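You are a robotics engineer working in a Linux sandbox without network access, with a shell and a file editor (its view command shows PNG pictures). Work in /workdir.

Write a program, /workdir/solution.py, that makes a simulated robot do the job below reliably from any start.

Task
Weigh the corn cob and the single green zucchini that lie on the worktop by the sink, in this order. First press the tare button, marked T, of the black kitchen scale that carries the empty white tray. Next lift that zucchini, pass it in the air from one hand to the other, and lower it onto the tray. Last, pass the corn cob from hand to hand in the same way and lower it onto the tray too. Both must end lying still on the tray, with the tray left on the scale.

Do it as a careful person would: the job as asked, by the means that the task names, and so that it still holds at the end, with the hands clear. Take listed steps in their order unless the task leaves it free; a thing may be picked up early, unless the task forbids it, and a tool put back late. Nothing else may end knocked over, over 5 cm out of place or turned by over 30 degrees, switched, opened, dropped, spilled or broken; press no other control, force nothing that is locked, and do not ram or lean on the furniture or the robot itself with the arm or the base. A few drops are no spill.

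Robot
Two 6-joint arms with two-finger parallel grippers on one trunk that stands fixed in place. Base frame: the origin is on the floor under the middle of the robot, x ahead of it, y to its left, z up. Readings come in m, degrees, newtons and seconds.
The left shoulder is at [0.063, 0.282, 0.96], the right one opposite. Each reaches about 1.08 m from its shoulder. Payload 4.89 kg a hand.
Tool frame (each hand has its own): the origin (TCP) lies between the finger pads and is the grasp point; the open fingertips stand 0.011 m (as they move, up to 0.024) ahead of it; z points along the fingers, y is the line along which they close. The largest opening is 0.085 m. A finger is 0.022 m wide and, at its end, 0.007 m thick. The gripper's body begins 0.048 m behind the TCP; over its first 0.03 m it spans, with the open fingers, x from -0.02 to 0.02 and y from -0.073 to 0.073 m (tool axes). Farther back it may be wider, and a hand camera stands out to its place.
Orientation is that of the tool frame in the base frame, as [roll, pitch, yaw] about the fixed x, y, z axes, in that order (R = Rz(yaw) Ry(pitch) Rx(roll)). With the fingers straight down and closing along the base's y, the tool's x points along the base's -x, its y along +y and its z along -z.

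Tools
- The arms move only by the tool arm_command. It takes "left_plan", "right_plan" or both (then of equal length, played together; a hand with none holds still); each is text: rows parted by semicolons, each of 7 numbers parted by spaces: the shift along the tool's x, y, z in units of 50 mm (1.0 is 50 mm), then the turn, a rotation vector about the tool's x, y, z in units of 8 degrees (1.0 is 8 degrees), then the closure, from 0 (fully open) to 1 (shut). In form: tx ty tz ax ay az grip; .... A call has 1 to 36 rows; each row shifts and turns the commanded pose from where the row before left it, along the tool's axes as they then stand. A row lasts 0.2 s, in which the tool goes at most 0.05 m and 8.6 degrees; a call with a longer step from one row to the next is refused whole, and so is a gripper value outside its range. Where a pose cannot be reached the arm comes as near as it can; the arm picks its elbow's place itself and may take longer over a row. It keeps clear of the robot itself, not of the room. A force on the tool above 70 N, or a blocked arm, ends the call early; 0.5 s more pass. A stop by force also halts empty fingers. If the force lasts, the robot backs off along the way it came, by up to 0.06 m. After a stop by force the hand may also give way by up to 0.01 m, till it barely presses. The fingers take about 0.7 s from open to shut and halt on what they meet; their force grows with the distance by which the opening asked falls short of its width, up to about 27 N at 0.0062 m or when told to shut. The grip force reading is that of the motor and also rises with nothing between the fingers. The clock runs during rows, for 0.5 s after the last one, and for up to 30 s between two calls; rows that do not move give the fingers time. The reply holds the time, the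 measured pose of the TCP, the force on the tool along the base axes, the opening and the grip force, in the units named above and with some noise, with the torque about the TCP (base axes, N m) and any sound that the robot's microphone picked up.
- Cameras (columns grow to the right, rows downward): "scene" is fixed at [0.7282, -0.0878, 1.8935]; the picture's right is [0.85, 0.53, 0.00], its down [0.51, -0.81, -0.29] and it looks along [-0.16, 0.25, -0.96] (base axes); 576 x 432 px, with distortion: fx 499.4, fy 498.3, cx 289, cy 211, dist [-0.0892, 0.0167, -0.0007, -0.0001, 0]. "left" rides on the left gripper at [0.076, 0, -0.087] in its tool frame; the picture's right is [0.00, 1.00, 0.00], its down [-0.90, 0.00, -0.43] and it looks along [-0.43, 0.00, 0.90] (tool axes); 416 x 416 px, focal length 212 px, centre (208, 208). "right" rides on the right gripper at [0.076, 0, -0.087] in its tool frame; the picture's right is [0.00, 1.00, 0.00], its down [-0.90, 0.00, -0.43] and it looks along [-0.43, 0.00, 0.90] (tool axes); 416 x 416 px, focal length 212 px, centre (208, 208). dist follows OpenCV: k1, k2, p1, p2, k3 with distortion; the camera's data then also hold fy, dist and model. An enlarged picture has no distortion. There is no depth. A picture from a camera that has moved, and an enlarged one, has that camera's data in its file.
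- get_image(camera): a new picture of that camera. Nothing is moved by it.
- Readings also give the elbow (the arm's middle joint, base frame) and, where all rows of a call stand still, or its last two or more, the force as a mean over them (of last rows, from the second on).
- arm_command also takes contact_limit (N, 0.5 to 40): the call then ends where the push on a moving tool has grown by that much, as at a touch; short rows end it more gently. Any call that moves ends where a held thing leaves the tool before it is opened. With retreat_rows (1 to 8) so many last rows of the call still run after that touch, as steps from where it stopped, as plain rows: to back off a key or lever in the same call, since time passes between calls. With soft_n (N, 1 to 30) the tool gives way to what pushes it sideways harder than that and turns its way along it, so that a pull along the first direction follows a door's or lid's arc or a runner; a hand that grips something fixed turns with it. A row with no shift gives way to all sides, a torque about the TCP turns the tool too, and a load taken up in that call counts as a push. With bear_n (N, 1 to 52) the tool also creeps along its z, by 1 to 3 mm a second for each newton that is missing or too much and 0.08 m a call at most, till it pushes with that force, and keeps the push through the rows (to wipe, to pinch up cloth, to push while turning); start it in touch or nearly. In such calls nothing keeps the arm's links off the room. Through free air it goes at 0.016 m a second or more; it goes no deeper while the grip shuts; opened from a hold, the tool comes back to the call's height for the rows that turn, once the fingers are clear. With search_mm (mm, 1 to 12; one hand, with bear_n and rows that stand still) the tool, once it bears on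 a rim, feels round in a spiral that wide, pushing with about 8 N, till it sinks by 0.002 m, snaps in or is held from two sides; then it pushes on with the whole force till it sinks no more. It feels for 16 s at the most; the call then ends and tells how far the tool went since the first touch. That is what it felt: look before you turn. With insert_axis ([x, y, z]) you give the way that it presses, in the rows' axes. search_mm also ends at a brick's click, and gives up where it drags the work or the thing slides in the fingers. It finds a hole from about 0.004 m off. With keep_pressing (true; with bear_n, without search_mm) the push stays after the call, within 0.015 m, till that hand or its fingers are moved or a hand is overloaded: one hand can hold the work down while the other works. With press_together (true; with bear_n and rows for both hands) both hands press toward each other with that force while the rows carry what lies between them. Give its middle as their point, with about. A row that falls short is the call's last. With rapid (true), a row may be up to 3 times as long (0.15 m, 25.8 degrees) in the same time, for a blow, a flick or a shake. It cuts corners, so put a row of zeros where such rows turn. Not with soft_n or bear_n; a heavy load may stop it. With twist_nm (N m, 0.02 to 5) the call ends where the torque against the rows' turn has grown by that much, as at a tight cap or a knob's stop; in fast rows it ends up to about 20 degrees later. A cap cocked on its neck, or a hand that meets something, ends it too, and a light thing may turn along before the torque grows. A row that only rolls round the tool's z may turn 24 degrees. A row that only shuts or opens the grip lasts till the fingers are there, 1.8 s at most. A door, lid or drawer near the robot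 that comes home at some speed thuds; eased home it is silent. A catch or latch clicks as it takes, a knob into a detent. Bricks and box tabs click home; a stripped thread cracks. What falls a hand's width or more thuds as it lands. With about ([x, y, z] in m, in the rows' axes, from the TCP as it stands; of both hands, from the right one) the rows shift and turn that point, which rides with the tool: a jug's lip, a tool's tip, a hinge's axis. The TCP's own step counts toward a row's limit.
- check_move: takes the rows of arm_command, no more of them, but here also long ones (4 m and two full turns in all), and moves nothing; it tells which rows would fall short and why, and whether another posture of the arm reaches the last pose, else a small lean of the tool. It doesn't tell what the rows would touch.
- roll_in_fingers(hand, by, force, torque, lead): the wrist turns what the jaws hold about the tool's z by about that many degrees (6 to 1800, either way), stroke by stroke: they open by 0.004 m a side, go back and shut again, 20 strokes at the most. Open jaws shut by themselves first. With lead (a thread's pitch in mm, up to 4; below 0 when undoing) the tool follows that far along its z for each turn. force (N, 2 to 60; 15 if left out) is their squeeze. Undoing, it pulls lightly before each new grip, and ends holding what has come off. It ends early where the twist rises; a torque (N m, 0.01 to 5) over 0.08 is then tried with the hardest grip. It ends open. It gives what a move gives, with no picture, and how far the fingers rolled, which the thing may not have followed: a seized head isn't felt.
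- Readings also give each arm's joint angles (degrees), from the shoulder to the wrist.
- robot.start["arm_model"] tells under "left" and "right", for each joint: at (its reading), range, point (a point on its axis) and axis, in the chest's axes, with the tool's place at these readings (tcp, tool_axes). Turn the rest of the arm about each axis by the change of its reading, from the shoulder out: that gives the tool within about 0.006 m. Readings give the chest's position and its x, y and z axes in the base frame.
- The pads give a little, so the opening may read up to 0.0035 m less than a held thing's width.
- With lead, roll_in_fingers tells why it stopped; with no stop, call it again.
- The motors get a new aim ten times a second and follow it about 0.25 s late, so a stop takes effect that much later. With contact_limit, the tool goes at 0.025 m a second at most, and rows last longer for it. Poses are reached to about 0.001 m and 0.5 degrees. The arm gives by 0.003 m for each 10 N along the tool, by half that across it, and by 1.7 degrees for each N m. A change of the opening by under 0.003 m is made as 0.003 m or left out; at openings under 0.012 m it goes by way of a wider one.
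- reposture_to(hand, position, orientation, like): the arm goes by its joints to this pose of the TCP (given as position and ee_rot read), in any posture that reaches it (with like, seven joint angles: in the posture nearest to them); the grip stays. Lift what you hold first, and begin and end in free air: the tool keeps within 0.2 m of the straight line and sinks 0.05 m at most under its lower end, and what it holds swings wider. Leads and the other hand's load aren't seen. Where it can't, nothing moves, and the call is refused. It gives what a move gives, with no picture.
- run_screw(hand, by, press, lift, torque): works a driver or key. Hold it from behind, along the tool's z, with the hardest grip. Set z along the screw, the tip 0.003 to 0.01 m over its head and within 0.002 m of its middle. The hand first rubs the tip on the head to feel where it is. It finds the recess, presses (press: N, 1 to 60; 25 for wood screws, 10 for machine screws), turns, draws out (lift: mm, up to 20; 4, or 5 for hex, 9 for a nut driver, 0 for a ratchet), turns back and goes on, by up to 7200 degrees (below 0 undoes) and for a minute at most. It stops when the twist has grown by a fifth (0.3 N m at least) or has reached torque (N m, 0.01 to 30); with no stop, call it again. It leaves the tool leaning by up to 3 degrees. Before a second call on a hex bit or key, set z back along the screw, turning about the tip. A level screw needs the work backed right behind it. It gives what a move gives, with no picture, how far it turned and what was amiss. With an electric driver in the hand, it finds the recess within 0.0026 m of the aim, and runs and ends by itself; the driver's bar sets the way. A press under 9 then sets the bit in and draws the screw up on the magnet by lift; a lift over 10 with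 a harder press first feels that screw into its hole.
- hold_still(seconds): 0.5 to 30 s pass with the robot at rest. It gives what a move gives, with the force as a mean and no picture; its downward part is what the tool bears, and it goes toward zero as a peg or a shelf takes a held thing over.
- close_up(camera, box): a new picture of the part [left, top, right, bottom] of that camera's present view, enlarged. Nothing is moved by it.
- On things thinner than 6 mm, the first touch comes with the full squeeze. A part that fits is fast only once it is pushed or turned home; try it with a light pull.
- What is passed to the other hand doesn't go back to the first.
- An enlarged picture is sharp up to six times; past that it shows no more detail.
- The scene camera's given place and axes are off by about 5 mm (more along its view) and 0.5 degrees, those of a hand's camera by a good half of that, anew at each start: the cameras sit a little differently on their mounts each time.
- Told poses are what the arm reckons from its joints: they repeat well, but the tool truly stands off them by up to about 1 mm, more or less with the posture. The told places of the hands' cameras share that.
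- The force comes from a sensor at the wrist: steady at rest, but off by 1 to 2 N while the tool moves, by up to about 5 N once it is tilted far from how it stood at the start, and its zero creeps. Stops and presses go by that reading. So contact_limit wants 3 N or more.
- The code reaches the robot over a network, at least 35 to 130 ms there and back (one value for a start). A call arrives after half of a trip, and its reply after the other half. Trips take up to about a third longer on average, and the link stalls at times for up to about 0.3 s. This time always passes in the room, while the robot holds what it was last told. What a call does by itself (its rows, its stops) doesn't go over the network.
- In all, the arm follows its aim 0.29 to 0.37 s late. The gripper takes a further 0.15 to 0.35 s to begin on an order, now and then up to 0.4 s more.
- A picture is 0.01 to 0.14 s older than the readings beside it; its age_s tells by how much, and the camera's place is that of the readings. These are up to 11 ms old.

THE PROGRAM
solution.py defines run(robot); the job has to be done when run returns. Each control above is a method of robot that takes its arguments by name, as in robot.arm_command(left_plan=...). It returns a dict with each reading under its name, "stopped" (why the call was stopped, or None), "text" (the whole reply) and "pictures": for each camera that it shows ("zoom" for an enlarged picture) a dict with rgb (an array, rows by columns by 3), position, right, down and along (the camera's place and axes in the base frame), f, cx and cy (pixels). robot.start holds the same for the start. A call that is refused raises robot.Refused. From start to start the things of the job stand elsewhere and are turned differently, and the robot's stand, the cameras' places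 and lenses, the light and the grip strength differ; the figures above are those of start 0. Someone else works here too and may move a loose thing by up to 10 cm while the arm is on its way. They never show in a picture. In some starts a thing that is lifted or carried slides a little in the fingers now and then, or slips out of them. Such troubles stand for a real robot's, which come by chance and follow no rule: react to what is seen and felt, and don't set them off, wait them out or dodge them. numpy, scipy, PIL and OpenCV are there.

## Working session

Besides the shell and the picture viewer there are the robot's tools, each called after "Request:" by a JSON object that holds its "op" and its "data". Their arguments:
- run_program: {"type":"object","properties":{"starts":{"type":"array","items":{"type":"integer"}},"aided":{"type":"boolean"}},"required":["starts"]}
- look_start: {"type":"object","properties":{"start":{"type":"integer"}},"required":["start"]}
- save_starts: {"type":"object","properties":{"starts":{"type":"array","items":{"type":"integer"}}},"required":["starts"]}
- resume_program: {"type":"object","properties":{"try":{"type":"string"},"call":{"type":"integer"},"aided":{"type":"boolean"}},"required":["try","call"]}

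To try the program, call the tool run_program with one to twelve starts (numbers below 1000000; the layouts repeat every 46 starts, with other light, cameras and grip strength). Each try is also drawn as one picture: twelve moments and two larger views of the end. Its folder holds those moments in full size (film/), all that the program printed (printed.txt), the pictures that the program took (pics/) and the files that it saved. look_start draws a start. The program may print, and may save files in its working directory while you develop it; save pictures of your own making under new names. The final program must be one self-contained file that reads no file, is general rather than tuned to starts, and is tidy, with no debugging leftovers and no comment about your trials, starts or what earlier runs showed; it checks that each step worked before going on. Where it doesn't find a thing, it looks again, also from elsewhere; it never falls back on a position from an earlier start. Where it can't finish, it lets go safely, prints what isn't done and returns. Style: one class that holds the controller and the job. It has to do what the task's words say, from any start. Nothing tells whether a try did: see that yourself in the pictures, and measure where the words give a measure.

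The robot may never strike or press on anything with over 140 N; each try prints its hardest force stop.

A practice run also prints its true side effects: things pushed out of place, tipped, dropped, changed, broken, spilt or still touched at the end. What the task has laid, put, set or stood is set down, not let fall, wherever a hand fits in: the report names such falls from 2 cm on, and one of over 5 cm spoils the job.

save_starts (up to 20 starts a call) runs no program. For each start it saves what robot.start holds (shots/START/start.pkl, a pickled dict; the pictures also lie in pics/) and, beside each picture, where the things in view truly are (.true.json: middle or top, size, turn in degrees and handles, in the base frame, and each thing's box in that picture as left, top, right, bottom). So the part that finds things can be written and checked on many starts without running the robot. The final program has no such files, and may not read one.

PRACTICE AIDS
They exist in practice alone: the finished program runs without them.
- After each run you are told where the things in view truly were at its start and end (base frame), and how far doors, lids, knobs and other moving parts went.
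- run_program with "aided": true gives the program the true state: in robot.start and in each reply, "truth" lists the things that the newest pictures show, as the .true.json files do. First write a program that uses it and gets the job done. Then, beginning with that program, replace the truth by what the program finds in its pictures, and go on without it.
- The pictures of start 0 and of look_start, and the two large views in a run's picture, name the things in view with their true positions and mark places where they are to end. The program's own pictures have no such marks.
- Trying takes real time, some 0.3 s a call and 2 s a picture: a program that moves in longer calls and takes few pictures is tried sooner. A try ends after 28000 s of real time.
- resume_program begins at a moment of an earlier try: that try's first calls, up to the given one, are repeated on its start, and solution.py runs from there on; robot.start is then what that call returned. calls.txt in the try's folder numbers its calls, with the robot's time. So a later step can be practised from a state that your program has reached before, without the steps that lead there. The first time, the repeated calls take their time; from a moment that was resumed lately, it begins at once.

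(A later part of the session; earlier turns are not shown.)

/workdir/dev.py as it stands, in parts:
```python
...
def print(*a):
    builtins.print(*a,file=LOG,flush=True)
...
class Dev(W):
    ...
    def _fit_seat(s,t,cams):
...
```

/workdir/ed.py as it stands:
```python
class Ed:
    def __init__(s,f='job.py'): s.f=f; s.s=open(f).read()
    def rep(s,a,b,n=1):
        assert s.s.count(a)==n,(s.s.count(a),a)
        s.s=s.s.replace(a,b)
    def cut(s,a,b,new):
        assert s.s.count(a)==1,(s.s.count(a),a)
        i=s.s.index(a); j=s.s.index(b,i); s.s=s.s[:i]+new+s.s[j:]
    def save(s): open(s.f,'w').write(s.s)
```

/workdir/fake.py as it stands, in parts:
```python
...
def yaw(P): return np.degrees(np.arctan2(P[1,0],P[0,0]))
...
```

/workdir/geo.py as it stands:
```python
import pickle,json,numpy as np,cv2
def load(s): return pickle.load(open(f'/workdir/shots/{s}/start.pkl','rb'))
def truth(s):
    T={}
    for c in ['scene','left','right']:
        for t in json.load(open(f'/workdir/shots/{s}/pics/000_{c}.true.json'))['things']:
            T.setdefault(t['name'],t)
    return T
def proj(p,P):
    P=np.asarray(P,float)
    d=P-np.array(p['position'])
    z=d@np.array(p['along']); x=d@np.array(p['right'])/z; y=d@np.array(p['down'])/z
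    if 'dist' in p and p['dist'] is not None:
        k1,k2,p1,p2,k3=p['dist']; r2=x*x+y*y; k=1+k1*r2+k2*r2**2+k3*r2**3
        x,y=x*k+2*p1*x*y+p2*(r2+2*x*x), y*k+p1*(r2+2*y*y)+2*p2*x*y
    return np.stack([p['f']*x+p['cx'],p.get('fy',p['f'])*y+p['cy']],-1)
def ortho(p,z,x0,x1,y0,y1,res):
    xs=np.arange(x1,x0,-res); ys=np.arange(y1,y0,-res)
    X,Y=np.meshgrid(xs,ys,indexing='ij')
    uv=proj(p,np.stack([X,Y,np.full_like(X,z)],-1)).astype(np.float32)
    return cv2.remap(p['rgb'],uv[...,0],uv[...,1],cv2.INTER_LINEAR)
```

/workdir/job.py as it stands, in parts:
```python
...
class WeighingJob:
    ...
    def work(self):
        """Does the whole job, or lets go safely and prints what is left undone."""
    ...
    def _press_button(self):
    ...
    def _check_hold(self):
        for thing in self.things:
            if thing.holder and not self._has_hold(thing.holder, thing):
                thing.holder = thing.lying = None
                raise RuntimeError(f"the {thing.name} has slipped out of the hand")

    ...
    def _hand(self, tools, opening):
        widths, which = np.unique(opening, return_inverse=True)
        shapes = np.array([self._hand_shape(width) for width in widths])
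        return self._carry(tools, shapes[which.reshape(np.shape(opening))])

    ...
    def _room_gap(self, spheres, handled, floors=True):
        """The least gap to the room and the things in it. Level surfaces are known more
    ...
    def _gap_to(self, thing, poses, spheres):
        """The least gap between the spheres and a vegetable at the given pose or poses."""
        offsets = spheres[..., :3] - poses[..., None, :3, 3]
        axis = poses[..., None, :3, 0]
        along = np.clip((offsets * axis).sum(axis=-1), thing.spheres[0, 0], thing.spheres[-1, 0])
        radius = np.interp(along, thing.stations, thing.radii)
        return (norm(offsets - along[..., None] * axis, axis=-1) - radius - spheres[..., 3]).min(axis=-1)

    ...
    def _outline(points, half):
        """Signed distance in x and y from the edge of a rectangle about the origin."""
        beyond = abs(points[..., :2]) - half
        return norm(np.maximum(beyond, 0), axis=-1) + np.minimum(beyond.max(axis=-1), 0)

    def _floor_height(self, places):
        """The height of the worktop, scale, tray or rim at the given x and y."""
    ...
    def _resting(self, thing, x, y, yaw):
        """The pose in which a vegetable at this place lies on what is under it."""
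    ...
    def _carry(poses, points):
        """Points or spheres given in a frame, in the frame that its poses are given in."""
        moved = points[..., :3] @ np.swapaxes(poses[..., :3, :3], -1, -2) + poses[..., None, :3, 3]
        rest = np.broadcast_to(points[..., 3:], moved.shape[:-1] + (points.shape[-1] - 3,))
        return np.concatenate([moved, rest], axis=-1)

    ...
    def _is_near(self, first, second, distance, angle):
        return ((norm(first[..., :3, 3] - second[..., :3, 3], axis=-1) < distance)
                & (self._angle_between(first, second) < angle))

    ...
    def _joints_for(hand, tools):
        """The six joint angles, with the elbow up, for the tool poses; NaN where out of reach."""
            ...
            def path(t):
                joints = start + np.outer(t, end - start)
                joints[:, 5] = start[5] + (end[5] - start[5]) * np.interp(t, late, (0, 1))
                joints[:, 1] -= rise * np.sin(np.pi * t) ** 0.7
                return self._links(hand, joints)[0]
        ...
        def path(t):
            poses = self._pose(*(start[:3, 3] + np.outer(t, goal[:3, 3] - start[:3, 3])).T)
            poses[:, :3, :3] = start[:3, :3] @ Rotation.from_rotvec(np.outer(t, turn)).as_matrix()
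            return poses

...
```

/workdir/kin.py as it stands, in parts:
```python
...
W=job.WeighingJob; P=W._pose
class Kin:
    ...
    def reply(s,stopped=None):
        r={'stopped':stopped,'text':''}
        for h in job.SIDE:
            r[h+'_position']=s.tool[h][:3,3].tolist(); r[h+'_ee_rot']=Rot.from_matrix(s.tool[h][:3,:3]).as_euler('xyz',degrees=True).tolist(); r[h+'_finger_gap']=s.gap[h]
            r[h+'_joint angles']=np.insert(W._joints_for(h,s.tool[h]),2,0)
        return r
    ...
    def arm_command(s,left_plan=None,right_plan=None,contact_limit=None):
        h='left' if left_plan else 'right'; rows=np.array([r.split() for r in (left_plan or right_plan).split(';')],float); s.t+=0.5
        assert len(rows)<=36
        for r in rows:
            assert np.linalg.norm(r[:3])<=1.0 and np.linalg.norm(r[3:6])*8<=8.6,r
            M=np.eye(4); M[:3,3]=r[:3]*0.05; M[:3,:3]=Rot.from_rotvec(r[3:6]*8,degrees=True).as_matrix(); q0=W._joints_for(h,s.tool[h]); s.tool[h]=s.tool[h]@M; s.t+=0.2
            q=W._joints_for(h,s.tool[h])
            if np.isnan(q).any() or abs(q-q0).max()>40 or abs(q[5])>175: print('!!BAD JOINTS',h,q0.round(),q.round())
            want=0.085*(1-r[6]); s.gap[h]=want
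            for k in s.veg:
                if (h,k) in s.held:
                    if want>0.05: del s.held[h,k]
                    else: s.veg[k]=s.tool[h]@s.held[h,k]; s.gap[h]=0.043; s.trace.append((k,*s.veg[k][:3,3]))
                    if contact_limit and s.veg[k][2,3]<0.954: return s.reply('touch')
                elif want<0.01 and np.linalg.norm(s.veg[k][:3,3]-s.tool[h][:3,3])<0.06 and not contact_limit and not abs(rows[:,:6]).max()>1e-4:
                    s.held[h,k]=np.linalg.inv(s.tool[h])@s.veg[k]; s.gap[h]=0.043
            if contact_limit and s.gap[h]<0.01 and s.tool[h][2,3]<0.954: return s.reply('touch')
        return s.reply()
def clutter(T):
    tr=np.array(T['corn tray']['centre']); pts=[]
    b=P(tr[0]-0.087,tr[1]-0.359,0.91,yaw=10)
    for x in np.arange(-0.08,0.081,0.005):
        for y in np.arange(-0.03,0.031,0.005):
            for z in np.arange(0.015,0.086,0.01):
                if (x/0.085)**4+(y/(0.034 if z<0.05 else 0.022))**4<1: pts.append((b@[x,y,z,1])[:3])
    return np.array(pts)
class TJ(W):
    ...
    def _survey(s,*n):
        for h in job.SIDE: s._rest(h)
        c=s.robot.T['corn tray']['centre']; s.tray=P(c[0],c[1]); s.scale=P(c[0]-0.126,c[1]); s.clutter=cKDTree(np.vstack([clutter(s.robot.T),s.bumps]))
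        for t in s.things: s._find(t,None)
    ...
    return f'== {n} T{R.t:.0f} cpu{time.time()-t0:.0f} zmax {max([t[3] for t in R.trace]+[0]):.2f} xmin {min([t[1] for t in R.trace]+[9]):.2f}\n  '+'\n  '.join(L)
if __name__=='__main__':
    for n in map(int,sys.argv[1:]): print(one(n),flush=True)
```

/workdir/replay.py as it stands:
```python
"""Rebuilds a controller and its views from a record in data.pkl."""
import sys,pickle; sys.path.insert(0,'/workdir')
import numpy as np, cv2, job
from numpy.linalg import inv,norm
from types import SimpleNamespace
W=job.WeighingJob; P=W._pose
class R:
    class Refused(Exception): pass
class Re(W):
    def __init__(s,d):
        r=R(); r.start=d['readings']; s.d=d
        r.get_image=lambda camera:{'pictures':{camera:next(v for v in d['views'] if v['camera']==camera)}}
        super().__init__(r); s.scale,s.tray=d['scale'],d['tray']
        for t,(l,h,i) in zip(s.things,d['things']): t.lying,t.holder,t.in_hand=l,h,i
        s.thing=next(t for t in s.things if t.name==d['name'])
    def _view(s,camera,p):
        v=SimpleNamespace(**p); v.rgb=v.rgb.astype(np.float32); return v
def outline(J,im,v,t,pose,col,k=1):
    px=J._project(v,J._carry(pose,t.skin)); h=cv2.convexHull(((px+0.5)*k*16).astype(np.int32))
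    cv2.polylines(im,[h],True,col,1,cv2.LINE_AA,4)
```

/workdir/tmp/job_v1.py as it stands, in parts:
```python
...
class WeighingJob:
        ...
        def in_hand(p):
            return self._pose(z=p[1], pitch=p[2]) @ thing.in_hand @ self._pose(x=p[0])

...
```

```bash
cd /workdir && cat > tmp/gain.py <<'E'
import sys,glob; sys.path.insert(0,'/workdir')
from replay import *
import dev
from multiprocessing import Pool
cv2.setNumThreads(1)
def tracks(f):
    out=[]; rng=np.random.default_rng(1)
    for i,d in enumerate(pickle.load(open(f,'rb'))):
        if d['kind']!='track' or not d['truth'] or len(d['views'])!=1: continue
        row=[]
        for dz,dp,dx in ((0,0,0),(0.008,0,0),(0,15,0),(0,-15,0),(0,30,0),(0,0,0.015),(0,0,-0.015)):
            J=Re(d); t=J.thing
            t.in_hand=P(z=-dz,pitch=dp)@t.in_hand@P(x=dx)
            a,b,_=J._fit_seat(t,[t.holder]); row.append(b-a)
        out.append(row)
    return out
files=sorted(sum((glob.glob(f'runs/{p}*/data.pkl') for p in sys.argv[1:]),[]))
with Pool(2) as p: R=np.array(sum(p.map(tracks,files),[]))
np.set_printoptions(precision=2,suppress=True)
print(len(R)); print(np.percentile(R,[5,25,50,75,95,100],axis=0))
E
export OMP_NUM_THREADS=1; TUNE=0.03 python tmp/gain.py 010 009_start2
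```

```text
61
[[-0.02  0.01  0.01  0.05  0.04  0.    0.01]
 [ 0.    0.08  0.07  0.14  0.2   0.09  0.1 ]
 [ 0.01  0.12  0.17  0.2   0.34  0.23  0.22]
 [ 0.03  0.17  0.3   0.28  0.47  0.32  0.32]
 [ 0.09  0.23  0.44  0.33  0.63  0.4   0.42]
 [ 0.16  0.31  0.47  0.38  0.69  0.44  0.45]]
```

```bash
cd /workdir && python - <<'E'
from ed import Ed
e=Ed()
e.rep("blur) - TUNE * surprise","blur) - 0.03 * surprise")
e.rep("\nimport os; TUNE=float(os.environ.get('TUNE',0.01))","")
e.rep("if after - before > 0.1:","if after - before > 0.08:")
e.save()
E
cat solution.py; python -c "import job"
```

```text
import sys; sys.path.insert(0,'/workdir')
import dev
def run(robot): dev.go(robot,False)
```

Request:
{"op": "run_program", "data": {"starts": [4600,4601,4602,4604,4607,4608]}}

```text
start 4600: the program ran to its end; ended at 197 s after 88 calls; force stops 0; side effects: none; picture: runs/011_start4600/film.png
truly, at the start (base frame, m): kitchen scale tare button middle [0.764, 0.05, 0.929], slid to -0.0 (shut 0.0, open 0.002); zucchini middle [0.778, 0.303, 0.933], turned -8.0 degrees; corn tray middle [0.89, 0.105, 0.937], turned -90.0 degrees; corn cob middle [0.647, -0.078, 0.933], turned 31.0 degrees; scrubbing brush middle [0.803, -0.254, 0.952], turned -170.0 degrees; kitchen scale middle [0.85, 0.105, 0.919], turned -90.0 degrees
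truly, at the end (base frame, m): kitchen scale tare button middle [0.764, 0.05, 0.929], slid to -0.0 (shut 0.0, open 0.002); zucchini middle [0.928, 0.043, 0.955], turned -105.0 degrees; corn tray middle [0.891, 0.107, 0.937], turned -90.0 degrees; corn cob middle [0.865, 0.107, 0.955], turned 83.0 degrees
truly, parts that move: kitchen scale tare button slides from 0 (shut) to 2 (open) mm: -0 at the start, -0 to 1.7 on the way, -0 at the end; sink unit cupboard door turns from 0 (shut) to 94 (open) degrees: 0 at the start, 0 to 0 on the way, 0 at the end
The scale is tared.
The zucchini has passed from the left hand to the right.
The zucchini lies on the tray.
The corn cob has passed from the right hand to the left.
The corn cob lies on the tray.
Done: the zucchini and the corn cob lie still on the tared scale's tray.

start 4601: the program ran to its end; ended at 207 s after 89 calls; force stops 0; side effects: none; picture: runs/011_start4601/film.png
truly, at the start (base frame, m): kitchen scale tare button middle [0.834, -0.025, 0.929], slid to -0.0 (shut 0.0, open 0.002); zucchini middle [1.001, 0.349, 0.933], turned -144.0 degrees; corn tray middle [0.96, 0.03, 0.937], turned -90.0 degrees; corn cob middle [0.931, -0.18, 0.933], turned 180.0 degrees; scrubbing brush middle [0.873, -0.33, 0.952], turned -170.0 degrees
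truly, at the end (base frame, m): kitchen scale tare button middle [0.834, -0.025, 0.929], slid to -0.0 (shut 0.0, open 0.002); zucchini middle [0.989, -0.032, 0.955], turned 60.0 degrees; corn tray middle [0.96, 0.03, 0.937], turned -90.0 degrees; corn cob middle [0.922, 0.043, 0.955], turned 82.0 degrees
truly, parts that move: kitchen scale tare button slides from 0 (shut) to 2 (open) mm: -0 at the start, -0 to 2 on the way, -0 at the end
The scale is tared.
The zucchini has passed from the left hand to the right.
The zucchini lies on the tray.
The corn cob has passed from the right hand to the left.
The corn cob lies on the tray.
Done: the zucchini and the corn cob lie still on the tared scale's tray.

start 4602: the program ran to its end; ended at 205 s after 91 calls; force stops 0; side effects: none; picture: runs/011_start4602/film.png
truly, at the start (base frame, m): kitchen scale tare button middle [0.764, 0.114, 0.929], slid to -0.0 (shut 0.0, open 0.002); zucchini middle [0.694, 0.354, 0.933], turned -148.0 degrees; corn tray middle [0.89, 0.169, 0.937], turned -90.0 degrees; corn cob middle [0.661, -0.065, 0.933], turned 176.0 degrees; scrubbing brush middle [0.803, -0.191, 0.952], turned -170.0 degrees
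truly, at the end (base frame, m): kitchen scale tare button middle [0.764, 0.114, 0.929], slid to -0.0 (shut 0.0, open 0.002); zucchini middle [0.9, 0.09, 0.953], turned -134.0 degrees; corn tray middle [0.89, 0.169, 0.937], turned -90.0 degrees; corn cob middle [0.886, 0.187, 0.955], turned -120.0 degrees
truly, parts that move: kitchen scale tare button slides from 0 (shut) to 2 (open) mm: -0 at the start, -0 to 1.5 on the way, -0 at the end
The scale is tared.
The zucchini has passed from the left hand to the right.
The zucchini lies on the tray.
The corn cob has passed from the right hand to the left.
The corn cob lies on the tray.
Done: the zucchini and the corn cob lie still on the tared scale's tray.

start 4604: the program ran to its end; ended at 191 s after 86 calls; force stops 0; side effects: none; picture: runs/011_start4604/film.png
truly, at the start (base frame, m): kitchen scale tare button middle [0.664, -0.025, 0.929], slid to -0.0 (shut 0.0, open 0.002); zucchini middle [0.924, 0.324, 0.933], turned -120.0 degrees; corn tray middle [0.79, 0.03, 0.937], turned -90.0 degrees; corn cob middle [0.971, -0.122, 0.933], turned -109.0 degrees; kitchen scale middle [0.75, 0.03, 0.919], turned -90.0 degrees; scrubbing brush middle [0.703, -0.33, 0.952], turned -170.0 degrees
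truly, at the end (base frame, m): kitchen scale tare button middle [0.664, -0.025, 0.929], slid to -0.0 (shut 0.0, open 0.002); zucchini middle [0.828, -0.013, 0.953], turned 90.0 degrees; corn tray middle [0.79, 0.03, 0.937], turned -90.0 degrees; corn cob middle [0.761, 0.039, 0.955], turned -90.0 degrees; scrubbing brush middle [0.703, -0.33, 0.952], turned -170.0 degrees
truly, parts that move: kitchen scale tare button slides from 0 (shut) to 2 (open) mm: -0 at the start, -0 to 1.7 on the way, -0 at the end; sink unit cupboard door turns from 0 (shut) to 94 (open) degrees: 0 at the start, 0 to 0 on the way, 0 at the end
The scale is tared.
The zucchini has passed from the left hand to the right.
The zucchini lies on the tray.
The corn cob has passed from the right hand to the left.
The corn cob lies on the tray.
Done: the zucchini and the corn cob lie still on the tared scale's tray.

start 4607: the program ran to its end; ended at 197 s after 87 calls; force stops 0; side effects: none; picture: runs/011_start4607/film.png
truly, at the start (base frame, m): kitchen scale tare button middle [0.682, -0.075, 0.929], slid to -0.0 (shut 0.0, open 0.002); zucchini middle [0.806, 0.211, 0.933], turned -103.0 degrees; corn tray middle [0.808, -0.02, 0.937], turned -90.0 degrees; corn cob middle [0.679, -0.264, 0.933], turned -174.0 degrees; scrubbing brush middle [0.721, -0.38, 0.952], turned -170.0 degrees; kitchen scale middle [0.768, -0.02, 0.919], turned -90.0 degrees
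truly, at the end (base frame, m): kitchen scale tare button middle [0.682, -0.075, 0.929], slid to -0.0 (shut 0.0, open 0.002); zucchini middle [0.843, -0.081, 0.953], turned -105.0 degrees; corn tray middle [0.808, -0.02, 0.937], turned -90.0 degrees; corn cob middle [0.782, -0.012, 0.955], turned 74.0 degrees
truly, parts that move: kitchen scale tare button slides from 0 (shut) to 2 (open) mm: -0 at the start, -0 to 1.7 on the way, -0 at the end; sink unit cupboard door turns from 0 (shut) to 94 (open) degrees: 0 at the start, 0 to 0 on the way, 0 at the end
The scale is tared.
The zucchini has passed from the left hand to the right.
The zucchini lies on the tray.
The corn cob has passed from the right hand to the left.
The corn cob lies on the tray.
Done: the zucchini and the corn cob lie still on the tared scale's tray.

start 4608: the program ran to its end; ended at 194 s after 88 calls; force stops 0; side effects: none; picture: runs/011_start4608/film.png
truly, at the start (base frame, m): kitchen scale tare button middle [0.764, 0.021, 0.929], slid to -0.0 (shut 0.0, open 0.002); zucchini middle [0.795, 0.344, 0.933], turned 56.0 degrees; corn tray middle [0.89, 0.076, 0.937], turned -90.0 degrees; corn cob middle [0.785, -0.123, 0.933], turned -178.0 degrees
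truly, at the end (base frame, m): kitchen scale tare button middle [0.764, 0.021, 0.929], slid to -0.0 (shut 0.0, open 0.002); zucchini middle [0.918, 0.056, 0.954], turned -103.0 degrees; corn tray middle [0.89, 0.076, 0.937], turned -90.0 degrees; corn cob middle [0.846, 0.087, 0.955], turned -96.0 degrees
truly, parts that move: kitchen scale tare button slides from 0 (shut) to 2 (open) mm: -0 at the start, -0 to 1.6 on the way, -0 at the end
The scale is tared.
The zucchini has passed from the left hand to the right.
The zucchini lies on the tray.
The corn cob has passed from the right hand to the left.
The corn cob lies on the tray.
Done: the zucchini and the corn cob lie still on the tared scale's tray.
```

```bash
cd /workdir && cat > tmp/brief.py <<'E'
"""Short view of the logs of a run: moves between finds, big seat changes, troubles."""
import sys,re,glob
for f in sorted(sum((glob.glob(f'runs/{p}*/log.txt') for p in sys.argv[1:]),[])):
    last={}; out=[]
    for l in open(f):
        l=l.rstrip()
        m=re.search(r'track\[\d+\] (\d) \w+ gain (\S+) change \[(.*?)\] (-?\d+)',l)
        if m:
            v=[float(x) for x in m[3].split()]
            if (m[1]=='1' and float(m[2])>0.08) or (m[1]=='2' and (max(map(abs,v))>4 or abs(int(m[4]))>6)): out.append(l)
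            last={}; continue
        m=re.search(r'find\[(\d+)\] (\w+) (zucchini|corn cob) \[(.*?)\]',l)
        if m:
            v=[float(x) for x in m[4].split(',')]
            if m[3] in last and max(abs(a-b) for a,b in zip(v,last[m[3]]))>0.013: out.append(l+' MOVED from %s'%last[m[3]])
            last[m[3]]=v; continue
        if 'NOT FOUND' in l or l.startswith(('Weighing','Taring','Giving','Setting','Not done','The hands')) or 'thud' in l or 'left the' in l or 'slip' in l: out.append(l[:200])
    print(f.split('/')[1],*out,sep='\n    ')
E
python tmp/brief.py 011; cat runs/011_start4600/log.txt | cut -c1-200
```

```text
011_start4600
011_start4601
011_start4602
      track[40] 1 right gain 0.14 change [13. -0. 20.] -42
011_start4604
011_start4607
011_start4608
      find[18] scene zucchini [0.793, 0.343, 0.932] 55 MOVED from [0.789, 0.358, 0.932]
      find[18] scene corn cob [0.786, -0.123, 0.933] -179 MOVED from [0.783, -0.103, 0.933]
  cal left [-4.5  0.2  6.2]
  cal right [ 0.4 -2.   4.3]
  find[5] scene zucchini [0.773, 0.316, 0.932] -8
  find[5] scene corn cob [0.637, -0.066, 0.933] 32
  [11 t21.9] left [0.766, 0.0504, 0.9527] [-0.1, -0.8, 2.6] 0.0 heard: click / stopped in row 13 (left hand): the force on the tool changed by as much as was asked; the 
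The scale is tared.
  find[18] scene zucchini [0.781, 0.304, 0.932] -8
  find[18] scene corn cob [0.647, -0.077, 0.933] 32
  find[21] left zucchini [0.779, 0.303, 0.932] -8
  track[28] 1 left gain -0.01 change [ 1. -0. -2.] 4
  track[32] 2 left gain 0.02 change [-0.  0.  2.] 0
  track[39] 2 right gain 0.00 change [ 2. -0. -2.] -3
The zucchini has passed from the left hand to the right.
  track[42] 1 right gain 0.01 change [-0.  0. -1.] -1
  [45 t101.5] right [0.9171, 0.0166, 0.9584] [0.2, -3.7, 1.1] 0.0399 stopped in row 11 (right hand): the force on the tool changed by as much as was asked; the
  find[51] scene zucchini [0.929, 0.042, 0.953] -105
  find[51] scene corn cob [0.647, -0.077, 0.933] 32
The zucchini lies on the tray.
  find[53] scene zucchini [0.929, 0.042, 0.953] -105
  find[53] scene corn cob [0.647, -0.077, 0.933] 32
  find[56] right corn cob [0.647, -0.077, 0.933] 32
  track[61] 1 right gain 0.00 change [-0.  0.  1.] 0
  track[65] 2 right gain 0.01 change [ 0. -0. -0.] 0
  track[72] 2 left gain 0.04 change [1. 0. 2.] 2
The corn cob has passed from the right hand to the left.
  track[75] 1 left gain 0.00 change [ 3.  0. -1.] 3
  [78 t177.4] left [0.8687, 0.1244, 0.9598] [0.6, -0.1, -1.5] 0.0456 stopped in row 12 (left hand): the force on the tool changed by as much as was asked; the 
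  find[84] scene zucchini [0.93, 0.042, 0.953] -105
  find[84] scene corn cob [0.866, 0.105, 0.954] 83
The corn cob lies on the tray.
  find[87] scene zucchini [0.93, 0.042, 0.953] -105
  find[87] scene corn cob [0.866, 0.105, 0.954] 83
Done: the zucchini and the corn cob lie still on the tared scale's tray.
```

```bash
cd /workdir && cat fake.py && python - <<'E'
import sys; sys.path.insert(0,'/workdir')
from fake import *
for n in range(30):
    try: T=truth(n)
    except Exception as e: print(n,e); continue
    tr=np.array(T['corn tray']['centre'])
    print(n,tr[:2],*[(np.array(T[k]['centre'])[:2].tolist(),T[k]['yaw']) for k in ('zucchini','corn cob')])
E
```

```text
"""Offline stand-in that serves the saved start pictures."""
import sys; sys.path.insert(0,'/workdir')
from geo import *
import job
class Still:
    class Refused(Exception): pass
    def __init__(s,n): s.start=load(n)
    def get_image(s,camera): return {'pictures':{camera:s.start['pictures'][camera]}}
    def close_up(s,camera,box):
        p=s.start['pictures'][camera]; k=4
        x0,y0,x1,y1=box; q=dict(p); q.pop('fy',0); q.pop('dist',0)
        K=np.array([[p['f'],0,p['cx']],[0,p.get('fy',p['f']),p['cy']],[0,0,1]]); K2=np.array([[p['f']*k,0,(p['cx']-x0)*k],[0,p['f']*k,(p['cy']-y0)*k],[0,0,1]])
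        m=cv2.initUndistortRectifyMap(K,np.array(p.get('dist',[0]*5),float),None,K2,((x1-x0)*k,(y1-y0)*k),cv2.CV_32FC1)
        q.update(rgb=cv2.remap(p['rgb'],*m,cv2.INTER_CUBIC),f=K2[0,0],cx=K2[0,2],cy=K2[1,2]); return {'pictures':{'zoom':q}}
def yaw(P): return np.degrees(np.arctan2(P[1,0],P[0,0]))
def wrap(a): return (a+180)%360-180
0 [0.89  0.105] ([0.778, 0.303], -8.0) ([0.647, -0.078], 31.0)
1 [0.96 0.03] ([1.001, 0.349], -144.0) ([0.931, -0.18], 180.0)
2 [0.89  0.169] ([0.694, 0.354], -148.0) ([0.661, -0.065], 177.0)
3 [ 1.014 -0.02 ] ([0.936, 0.241], -113.0) ([1.052, -0.3], -89.0)
4 [0.79 0.03] ([0.924, 0.324], -120.0) ([0.971, -0.122], -109.0)
5 [ 0.999 -0.02 ] ([1.105, 0.266], 53.0) ([0.76, -0.158], -1.0)
6 [0.89  0.076] ([1.055, 0.185], -90.0) ([1.068, -0.168], 169.0)
7 [ 0.808 -0.02 ] ([0.806, 0.211], -103.0) ([0.679, -0.264], -174.0)
8 [0.89  0.076] ([0.795, 0.344], 56.0) ([0.785, -0.123], -178.0)
9 [0.89 0.12] ([0.775, 0.412], 27.0) ([0.823, -0.116], 13.0)
10 [ 0.776 -0.07 ] ([0.817, 0.157], 152.0) ([0.954, -0.335], 30.0)
11 [ 0.89  -0.119] ([0.665, 0.011], 121.0) ([1.023, -0.384], -133.0)
12 [ 0.89  -0.044] ([0.745, 0.19], -179.0) ([0.822, -0.263], -12.0)
13 [ 0.904 -0.07 ] ([0.972, 0.225], -128.0) ([0.959, -0.293], 172.0)
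14 [ 0.856 -0.07 ] ([0.97, 0.24], 164.0) ([0.771, -0.266], 175.0)
15 [0.89  0.148] ([0.964, 0.398], -38.0) ([0.808, -0.081], 162.0)
16 [ 0.89  -0.058] ([0.997, 0.232], 67.0) ([0.923, -0.304], -11.0)
17 [0.932 0.03 ] ([0.728, 0.224], 30.0) ([0.927, -0.24], 0.0)
18 [0.89  0.115] ([0.646, 0.339], -28.0) ([0.666, -0.106], -9.0)
19 [0.89  0.153] ([0.847, 0.372], 180.0) ([1.029, -0.104], 32.0)
20 [ 0.968 -0.02 ] ([1.001, 0.185], 14.0) ([0.769, -0.207], 89.0)
21 [ 0.859 -0.02 ] ([0.973, 0.303], 14.0) ([0.857, -0.233], 8.0)
22 [ 0.89  -0.061] ([0.656, 0.235], -80.0) ([0.664, -0.217], -165.0)
23 [0.89  0.213] ([0.678, 0.392], -117.0) ([0.782, -0.019], -156.0)
24 [ 0.847 -0.07 ] ([0.692, 0.142], -79.0) ([0.628, -0.139], 97.0)
25 [0.89  0.033] ([0.634, 0.271], -139.0) ([0.91, -0.163], 179.0)
26 [0.975 0.03 ] ([0.793, 0.215], -90.0) ([0.888, -0.202], -167.0)
27 [0.94  0.082] ([1.075, 0.332], -175.0) ([0.932, -0.173], 179.0)
28 [ 0.999 -0.02 ] ([0.803, 0.125], 166.0) ([0.831, -0.25], -177.0)
29 [ 0.89  -0.123] ([0.785, 0.189], -129.0) ([0.817, -0.336], -173.0)
```

```bash
cd /workdir && cat > kin2.py <<'E'
"""Kinematic stress test: random layouts, shoves, slides and slips, true perception."""
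import sys,time,io,contextlib,os,traceback; sys.path.insert(0,'/workdir')
from kin import *
from multiprocessing import Pool
from numpy.linalg import inv,norm
def world(R):
    J=W(R); c=R.T['corn tray']['centre']; J.tray=P(c[0],c[1]); J.scale=P(c[0]-0.126,c[1]); J.clutter=cKDTree(clutter(R.T)); return J
class Kin2(Kin):
    def __init__(s,seed,mode):
        s.rng=rng=np.random.default_rng(seed); super().__init__(int(rng.integers(30))); s.J=J=world(s); s.mode=mode; s.notes=[]; s.calls=0; s.faults=0
        ty=J.tray[1,3]; s.th={t.name:t for t in J.things}
        for t,(lo,hi) in zip(J.things,((0.08,0.33),(-0.29,-0.07))):
            while 1:
                V=P(rng.uniform(0.62,1.10),ty+rng.uniform(lo,hi),0.91+t.radius,yaw=rng.uniform(0,360))
                if s.free(t,V,0.015): break
            if 's' in mode:
                while 1:
                    a=rng.uniform(0,7); U=P(0.1*np.cos(a)*rng.uniform(.5,1),0.1*np.sin(a)*rng.uniform(.5,1))@V@P(yaw=rng.uniform(-30,30))
                    if s.free(t,U,0.003): V=U; break
            t.lying=s.veg[t.name]=V
        s.notes.append('tray %s '%J.tray[:2,3].round(2)+' '.join('%s y%.0f'%(V[:2,3].round(2),yaw(V)) for V in s.veg.values()))
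    def free(s,t,V,m):
        sp=W._carry(V,t.spheres); J=s.J
        o=min((W._outline(W._carry(inv(J.tray),sp),job.TRAY_HALF)-sp[:,3]).min(),(W._outline(W._carry(inv(J.scale@P(x=0.086)),sp),job.SCALE_HALF)-sp[:,3]).min())
        return o>m and J._room_gap(sp,t,floors=False)>m and sp[:,0].min()>0.545
    def rest(s,k,V):
        for n,t in s.th.items(): t.lying=s.veg[n] if not any(n==q[1] for q in s.held) else None
        return s.J._resting(s.th[k],V[0,3],V[1,3],yaw(V))
    def low(s,k):
        sp=W._carry(s.veg[k],s.th[k].spheres); return (sp[:,2]-sp[:,3]-s.J._floor_height(sp[:,:2])).min()
    def arm_command(s,left_plan=None,right_plan=None,contact_limit=None):
        h='left' if left_plan else 'right'; rows=np.array([r.split() for r in (left_plan or right_plan).split(';')],float); s.t+=0.5; s.calls+=1
        assert len(rows)<=36
        for r in rows:
            assert np.linalg.norm(r[:3])<=1.0 and np.linalg.norm(r[3:6])*8<=8.6,r
            M=np.eye(4); M[:3,3]=r[:3]*0.05; M[:3,:3]=Rot.from_rotvec(r[3:6]*8,degrees=True).as_matrix(); q0=W._joints_for(h,s.tool[h]); s.tool[h]=s.tool[h]@M; s.t+=0.2
            q=W._joints_for(h,s.tool[h]); moving=abs(r[:6]).max()>1e-4
            if np.isnan(q).any() or abs(q-q0).max()>40 or abs(q[5])>175: print('!!BAD JOINTS',h,q0.round(),q.round())
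            want=0.085*(1-r[6]); s.gap[h]=want
            for k in s.veg:
                if (h,k) in s.held:
                    if want>0.05:
                        del s.held[h,k]
                        if not any(q[1]==k for q in s.held):
                            if s.low(k)>0.012: print('!!DROP',k,s.low(k))
                            s.veg[k]=s.rest(k,s.veg[k])
                        continue
                    s.veg[k]=s.tool[h]@s.held[h,k]; s.gap[h]=0.043; s.trace.append((k,*s.veg[k][:3,3]))
                    if moving and s.low(k)>0.02 and s.faults<3:
                        if 'd' in s.mode and s.rng.random()<0.012:
                            del s.held[h,k]; s.faults+=1; s.gap[h]=0
                            for _ in range(99):
                                U=s.rest(k,P(*s.rng.normal(0,0.02,2))@s.veg[k]@P(yaw=s.rng.normal(0,15)))
                                if s.J._room_gap(W._carry(P(z=0.03)@U,s.th[k].spheres),s.th[k],floors=False)>0: break
                            print('**slip',k,h,'from',s.veg[k][:3,3].round(2),'to',U[:3,3].round(3),'y%.0f'%yaw(U)); s.veg[k]=U; return s.reply('left')
                        if 'w' in s.mode and s.rng.random()<0.02:
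                            d=s.rng.uniform(0,0.008),s.rng.uniform(-25,25),s.rng.uniform(-0.012,0.012); s.faults+=1
                            s.held[h,k]=P(z=d[0],pitch=d[1])@s.held[h,k]@P(x=d[2]); print('**slide',k,h,np.round(d,3))
                    if contact_limit and s.low(k)<0: return s.reply('touch')
                elif want<0.01 and not moving and s.J._gap_to(s.th[k],s.veg[k],np.r_[s.tool[h][:3,3],0][None])<0.005:
                    s.held[h,k]=inv(s.tool[h])@s.veg[k]; s.gap[h]=0.043
            if contact_limit:
                sp=s.J._hand(s.tool[h],s.gap[h])
                if (sp[:,2]-sp[:,3]-s.J._floor_height(sp[:,:2])).min()<(0.003 if s.gap[h]<0.01 else 0): return s.reply('touch')
        return s.reply()
class TJ2(TJ):
    def _track(s,t): t.in_hand=s._fit_seat(t,0)[2]
    def _fit_seat(s,t,c):
        s._check_hold(); H=s.robot.held[t.holder,t.name]; return 0,(0 if s._is_near(H,t.in_hand,0.004,6) else 1),H
    def _find(s,t,v,near=None):
        V=s.robot.veg[t.name]; t.lying=s._resting(t,V[0,3],V[1,3],yaw(V)); return True
def one2(a):
    R=Kin2(*a); b=io.StringIO(); t0=time.time()
    with contextlib.redirect_stdout(b):
        try: TJ2(R).work()
        except Exception: print('!!CRASH',traceback.format_exc())
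    L=b.getvalue().splitlines(); ok=L[-1].startswith('Done'); bad=not ok or any(l.startswith(('!!','Setting')) for l in L)
    hic=[l for l in L if l.startswith(('Weighing','Taring')) and 'slipped' not in l]
    head=f'== {a} {"ok" if ok else "FAIL"} T{R.t:.0f} cpu{time.time()-t0:.0f} {R.notes[0]}'
    D=[l for i,l in enumerate(L) if l not in L[:i]]
    return ok,head+'\n  '+'\n  '.join(D if V else [l for l in D if not l.startswith(('pick','meet','put','The '))]) if bad or hic or V else ''
V=int(os.environ.get('V',0))
if __name__=='__main__':
    mode=sys.argv[1]; seeds=range(*map(int,sys.argv[2].split(':'))) if ':' in sys.argv[2] else map(int,sys.argv[2:])
    n=k=0
    with Pool(2) as p:
        for ok,txt in p.imap(one2,[(s,mode) for s in seeds]):
            n+=1; k+=ok
            if txt: print(txt,flush=True)
    print(k,'of',n)
E
python - <<'E'
from ed import Ed
e=Ed()
e.rep('''                self._press_button()
                print("The scale is tared.")''','''                self._press_button()
                pressed_at = self.scale
                self._survey()
                if not self._is_near(pressed_at, self.scale, 0.006, 4):
                    raise RuntimeError("the scale is not where it was")
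                print("The scale is tared.")''')
e.rep('''        if norm(shift) > 0.03:
            raise RuntimeError("the scale has been moved")
        self.camera_shift["scene"] += shift[:3]
''','''        self.camera_shift["scene"] += shift[:3]
        if norm(shift) > 0.025:
            raise RuntimeError("from close by, the scale is seen elsewhere")
''')
e.save()
E
export OMP_NUM_THREADS=1; time python kin2.py n 0:40
```

```text
== (3, 'n') ok T187 cpu11 tray [ 0.85 -0.07] [0.73 0.21] y-150 [ 0.67 -0.26] y172
  Weighing the corn cob: no place for it can be reached.
  Setting the corn cob down: no place for it can be reached.
  Done: the zucchini and the corn cob lie still on the tared scale's tray.
== (5, 'n') ok T175 cpu10 tray [ 0.97 -0.02] [0.65 0.16] y147 [ 0.93 -0.26] y157
  Weighing the zucchini: no place for it can be reached.
  Setting the zucchini down: no place for it can be reached.
  Done: the zucchini and the corn cob lie still on the tared scale's tray.
== (6, 'n') FAIL T23 cpu2 tray [ 0.9  -0.07] [1.09 0.17] y-117 [ 1.09 -0.18] y-77
  Weighing the zucchini: no hold on it can be reached.
  Giving up: the zucchini could not be put on the tray.
  Not done: weighing the zucchini; weighing the corn cob.
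== (13, 'n') ok T205 cpu9 tray [0.98 0.03] [1.03 0.31] y94 [ 0.66 -0.05] y-139
  Weighing the corn cob: no place for it can be reached.
  Setting the corn cob down: no place for it can be reached.
  Done: the zucchini and the corn cob lie still on the tared scale's tray.
== (14, 'n') FAIL T117 cpu9 tray [0.79 0.03] [0.79 0.29] y-50 [ 0.96 -0.16] y-154
  Weighing the corn cob: no place for it can be reached.
  Setting the corn cob down: no place for it can be reached.
  Weighing the corn cob: a pose is out of reach.
  Giving up: the corn cob could not be put on the tray.
  Not done: weighing the corn cob.
== (17, 'n') ok T212 cpu10 tray [ 0.89 -0.06] [0.7  0.16] y133 [ 0.72 -0.27] y154
  Weighing the zucchini: no place for it can be reached.
  Setting the zucchini down: no place for it can be reached.
  Done: the zucchini and the corn cob lie still on the tared scale's tray.
== (19, 'n') ok T175 cpu8 tray [0.93 0.03] [0.77 0.29] y-79 [ 0.88 -0.19] y-30
  Weighing the corn cob: no place for it can be reached.
  Setting the corn cob down: no place for it can be reached.
  Done: the zucchini and the corn cob lie still on the tared scale's tray.
== (21, 'n') ok T177 cpu9 tray [0.89 0.12] [0.91 0.38] y32 [ 0.73 -0.13] y-17
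  Weighing the corn cob: no place for it can be reached.
  Setting the corn cob down: no place for it can be reached.
  Done: the zucchini and the corn cob lie still on the tared scale's tray.
== (25, 'n') ok T183 cpu12 tray [0.89 0.15] [0.62 0.28] y132 [ 1.   -0.12] y81
  Weighing the zucchini: no place for it can be reached.
  Setting the zucchini down: no place for it can be reached.
  Done: the zucchini and the corn cob lie still on the tared scale's tray.
== (26, 'n') ok T199 cpu9 tray [0.89 0.03] [1.01 0.25] y-132 [ 0.86 -0.18] y-14
  Weighing the corn cob: no place for it can be reached.
  Setting the corn cob down: no place for it can be reached.
  Done: the zucchini and the corn cob lie still on the tared scale's tray.
== (27, 'n') ok T195 cpu9 tray [0.89 0.1 ] [1.07 0.38] y4 [ 0.72 -0.12] y-20
  Weighing the corn cob: no place for it can be reached.
  Setting the corn cob down: no place for it can be reached.
  Done: the zucchini and the corn cob lie still on the tared scale's tray.
== (28, 'n') ok T195 cpu9 tray [0.89 0.15] [1.04 0.42] y12 [ 0.64 -0.06] y-45
  Weighing the corn cob: no place for it can be reached.
  Setting the corn cob down: no place for it can be reached.
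  Done: the zucchini and the corn cob lie still on the tared scale's tray.
== (29, 'n') ok T176 cpu8 tray [ 1.   -0.02] [0.86 0.19] y95 [ 0.68 -0.31] y142
  Weighing the zucchini: no place for it can be reached.
  Setting the zucchini down: no place for it can be reached.
  Done: the zucchini and the corn cob lie still on the tared scale's tray.
== (31, 'n') ok T196 cpu10 tray [ 0.89 -0.06] [0.65 0.19] y170 [ 0.76 -0.28] y7
  Weighing the zucchini: no place for it can be reached.
  Setting the zucchini down: no place for it can be reached.
  Done: the zucchini and the corn cob lie still on the tared scale's tray.
== (33, 'n') ok T241 cpu10 tray [0.98 0.03] [0.89 0.34] y92 [ 0.88 -0.22] y-174
  Weighing the zucchini: no place for it can be reached.
  Setting the zucchini down: no place for it can be reached.
  Weighing the corn cob: no place for it can be reached.
  Setting the corn cob down: no place for it can be reached.
  Done: the zucchini and the corn cob lie still on the tared scale's tray.
== (37, 'n') FAIL T137 cpu10 tray [0.79 0.03] [0.94 0.13] y-107 [ 0.65 -0.22] y39
  Weighing the corn cob: no place for it can be reached.
  Setting the corn cob down: no place for it can be reached.
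  Weighing the corn cob: a pose is out of reach.
  Giving up: the corn cob could not be put on the tray.
  Not done: weighing the corn cob.
== (39, 'n') ok T190 cpu8 tray [ 0.89 -0.12] [0.9  0.15] y54 [ 0.73 -0.36] y173
  Weighing the corn cob: no place for it can be reached.
  Setting the corn cob down: no place for it can be reached.
  Done: the zucchini and the corn cob lie still on the tared scale's tray.
37 of 40
real	2m44.874s
user	5m13.649s
sys	0m5.403s
```

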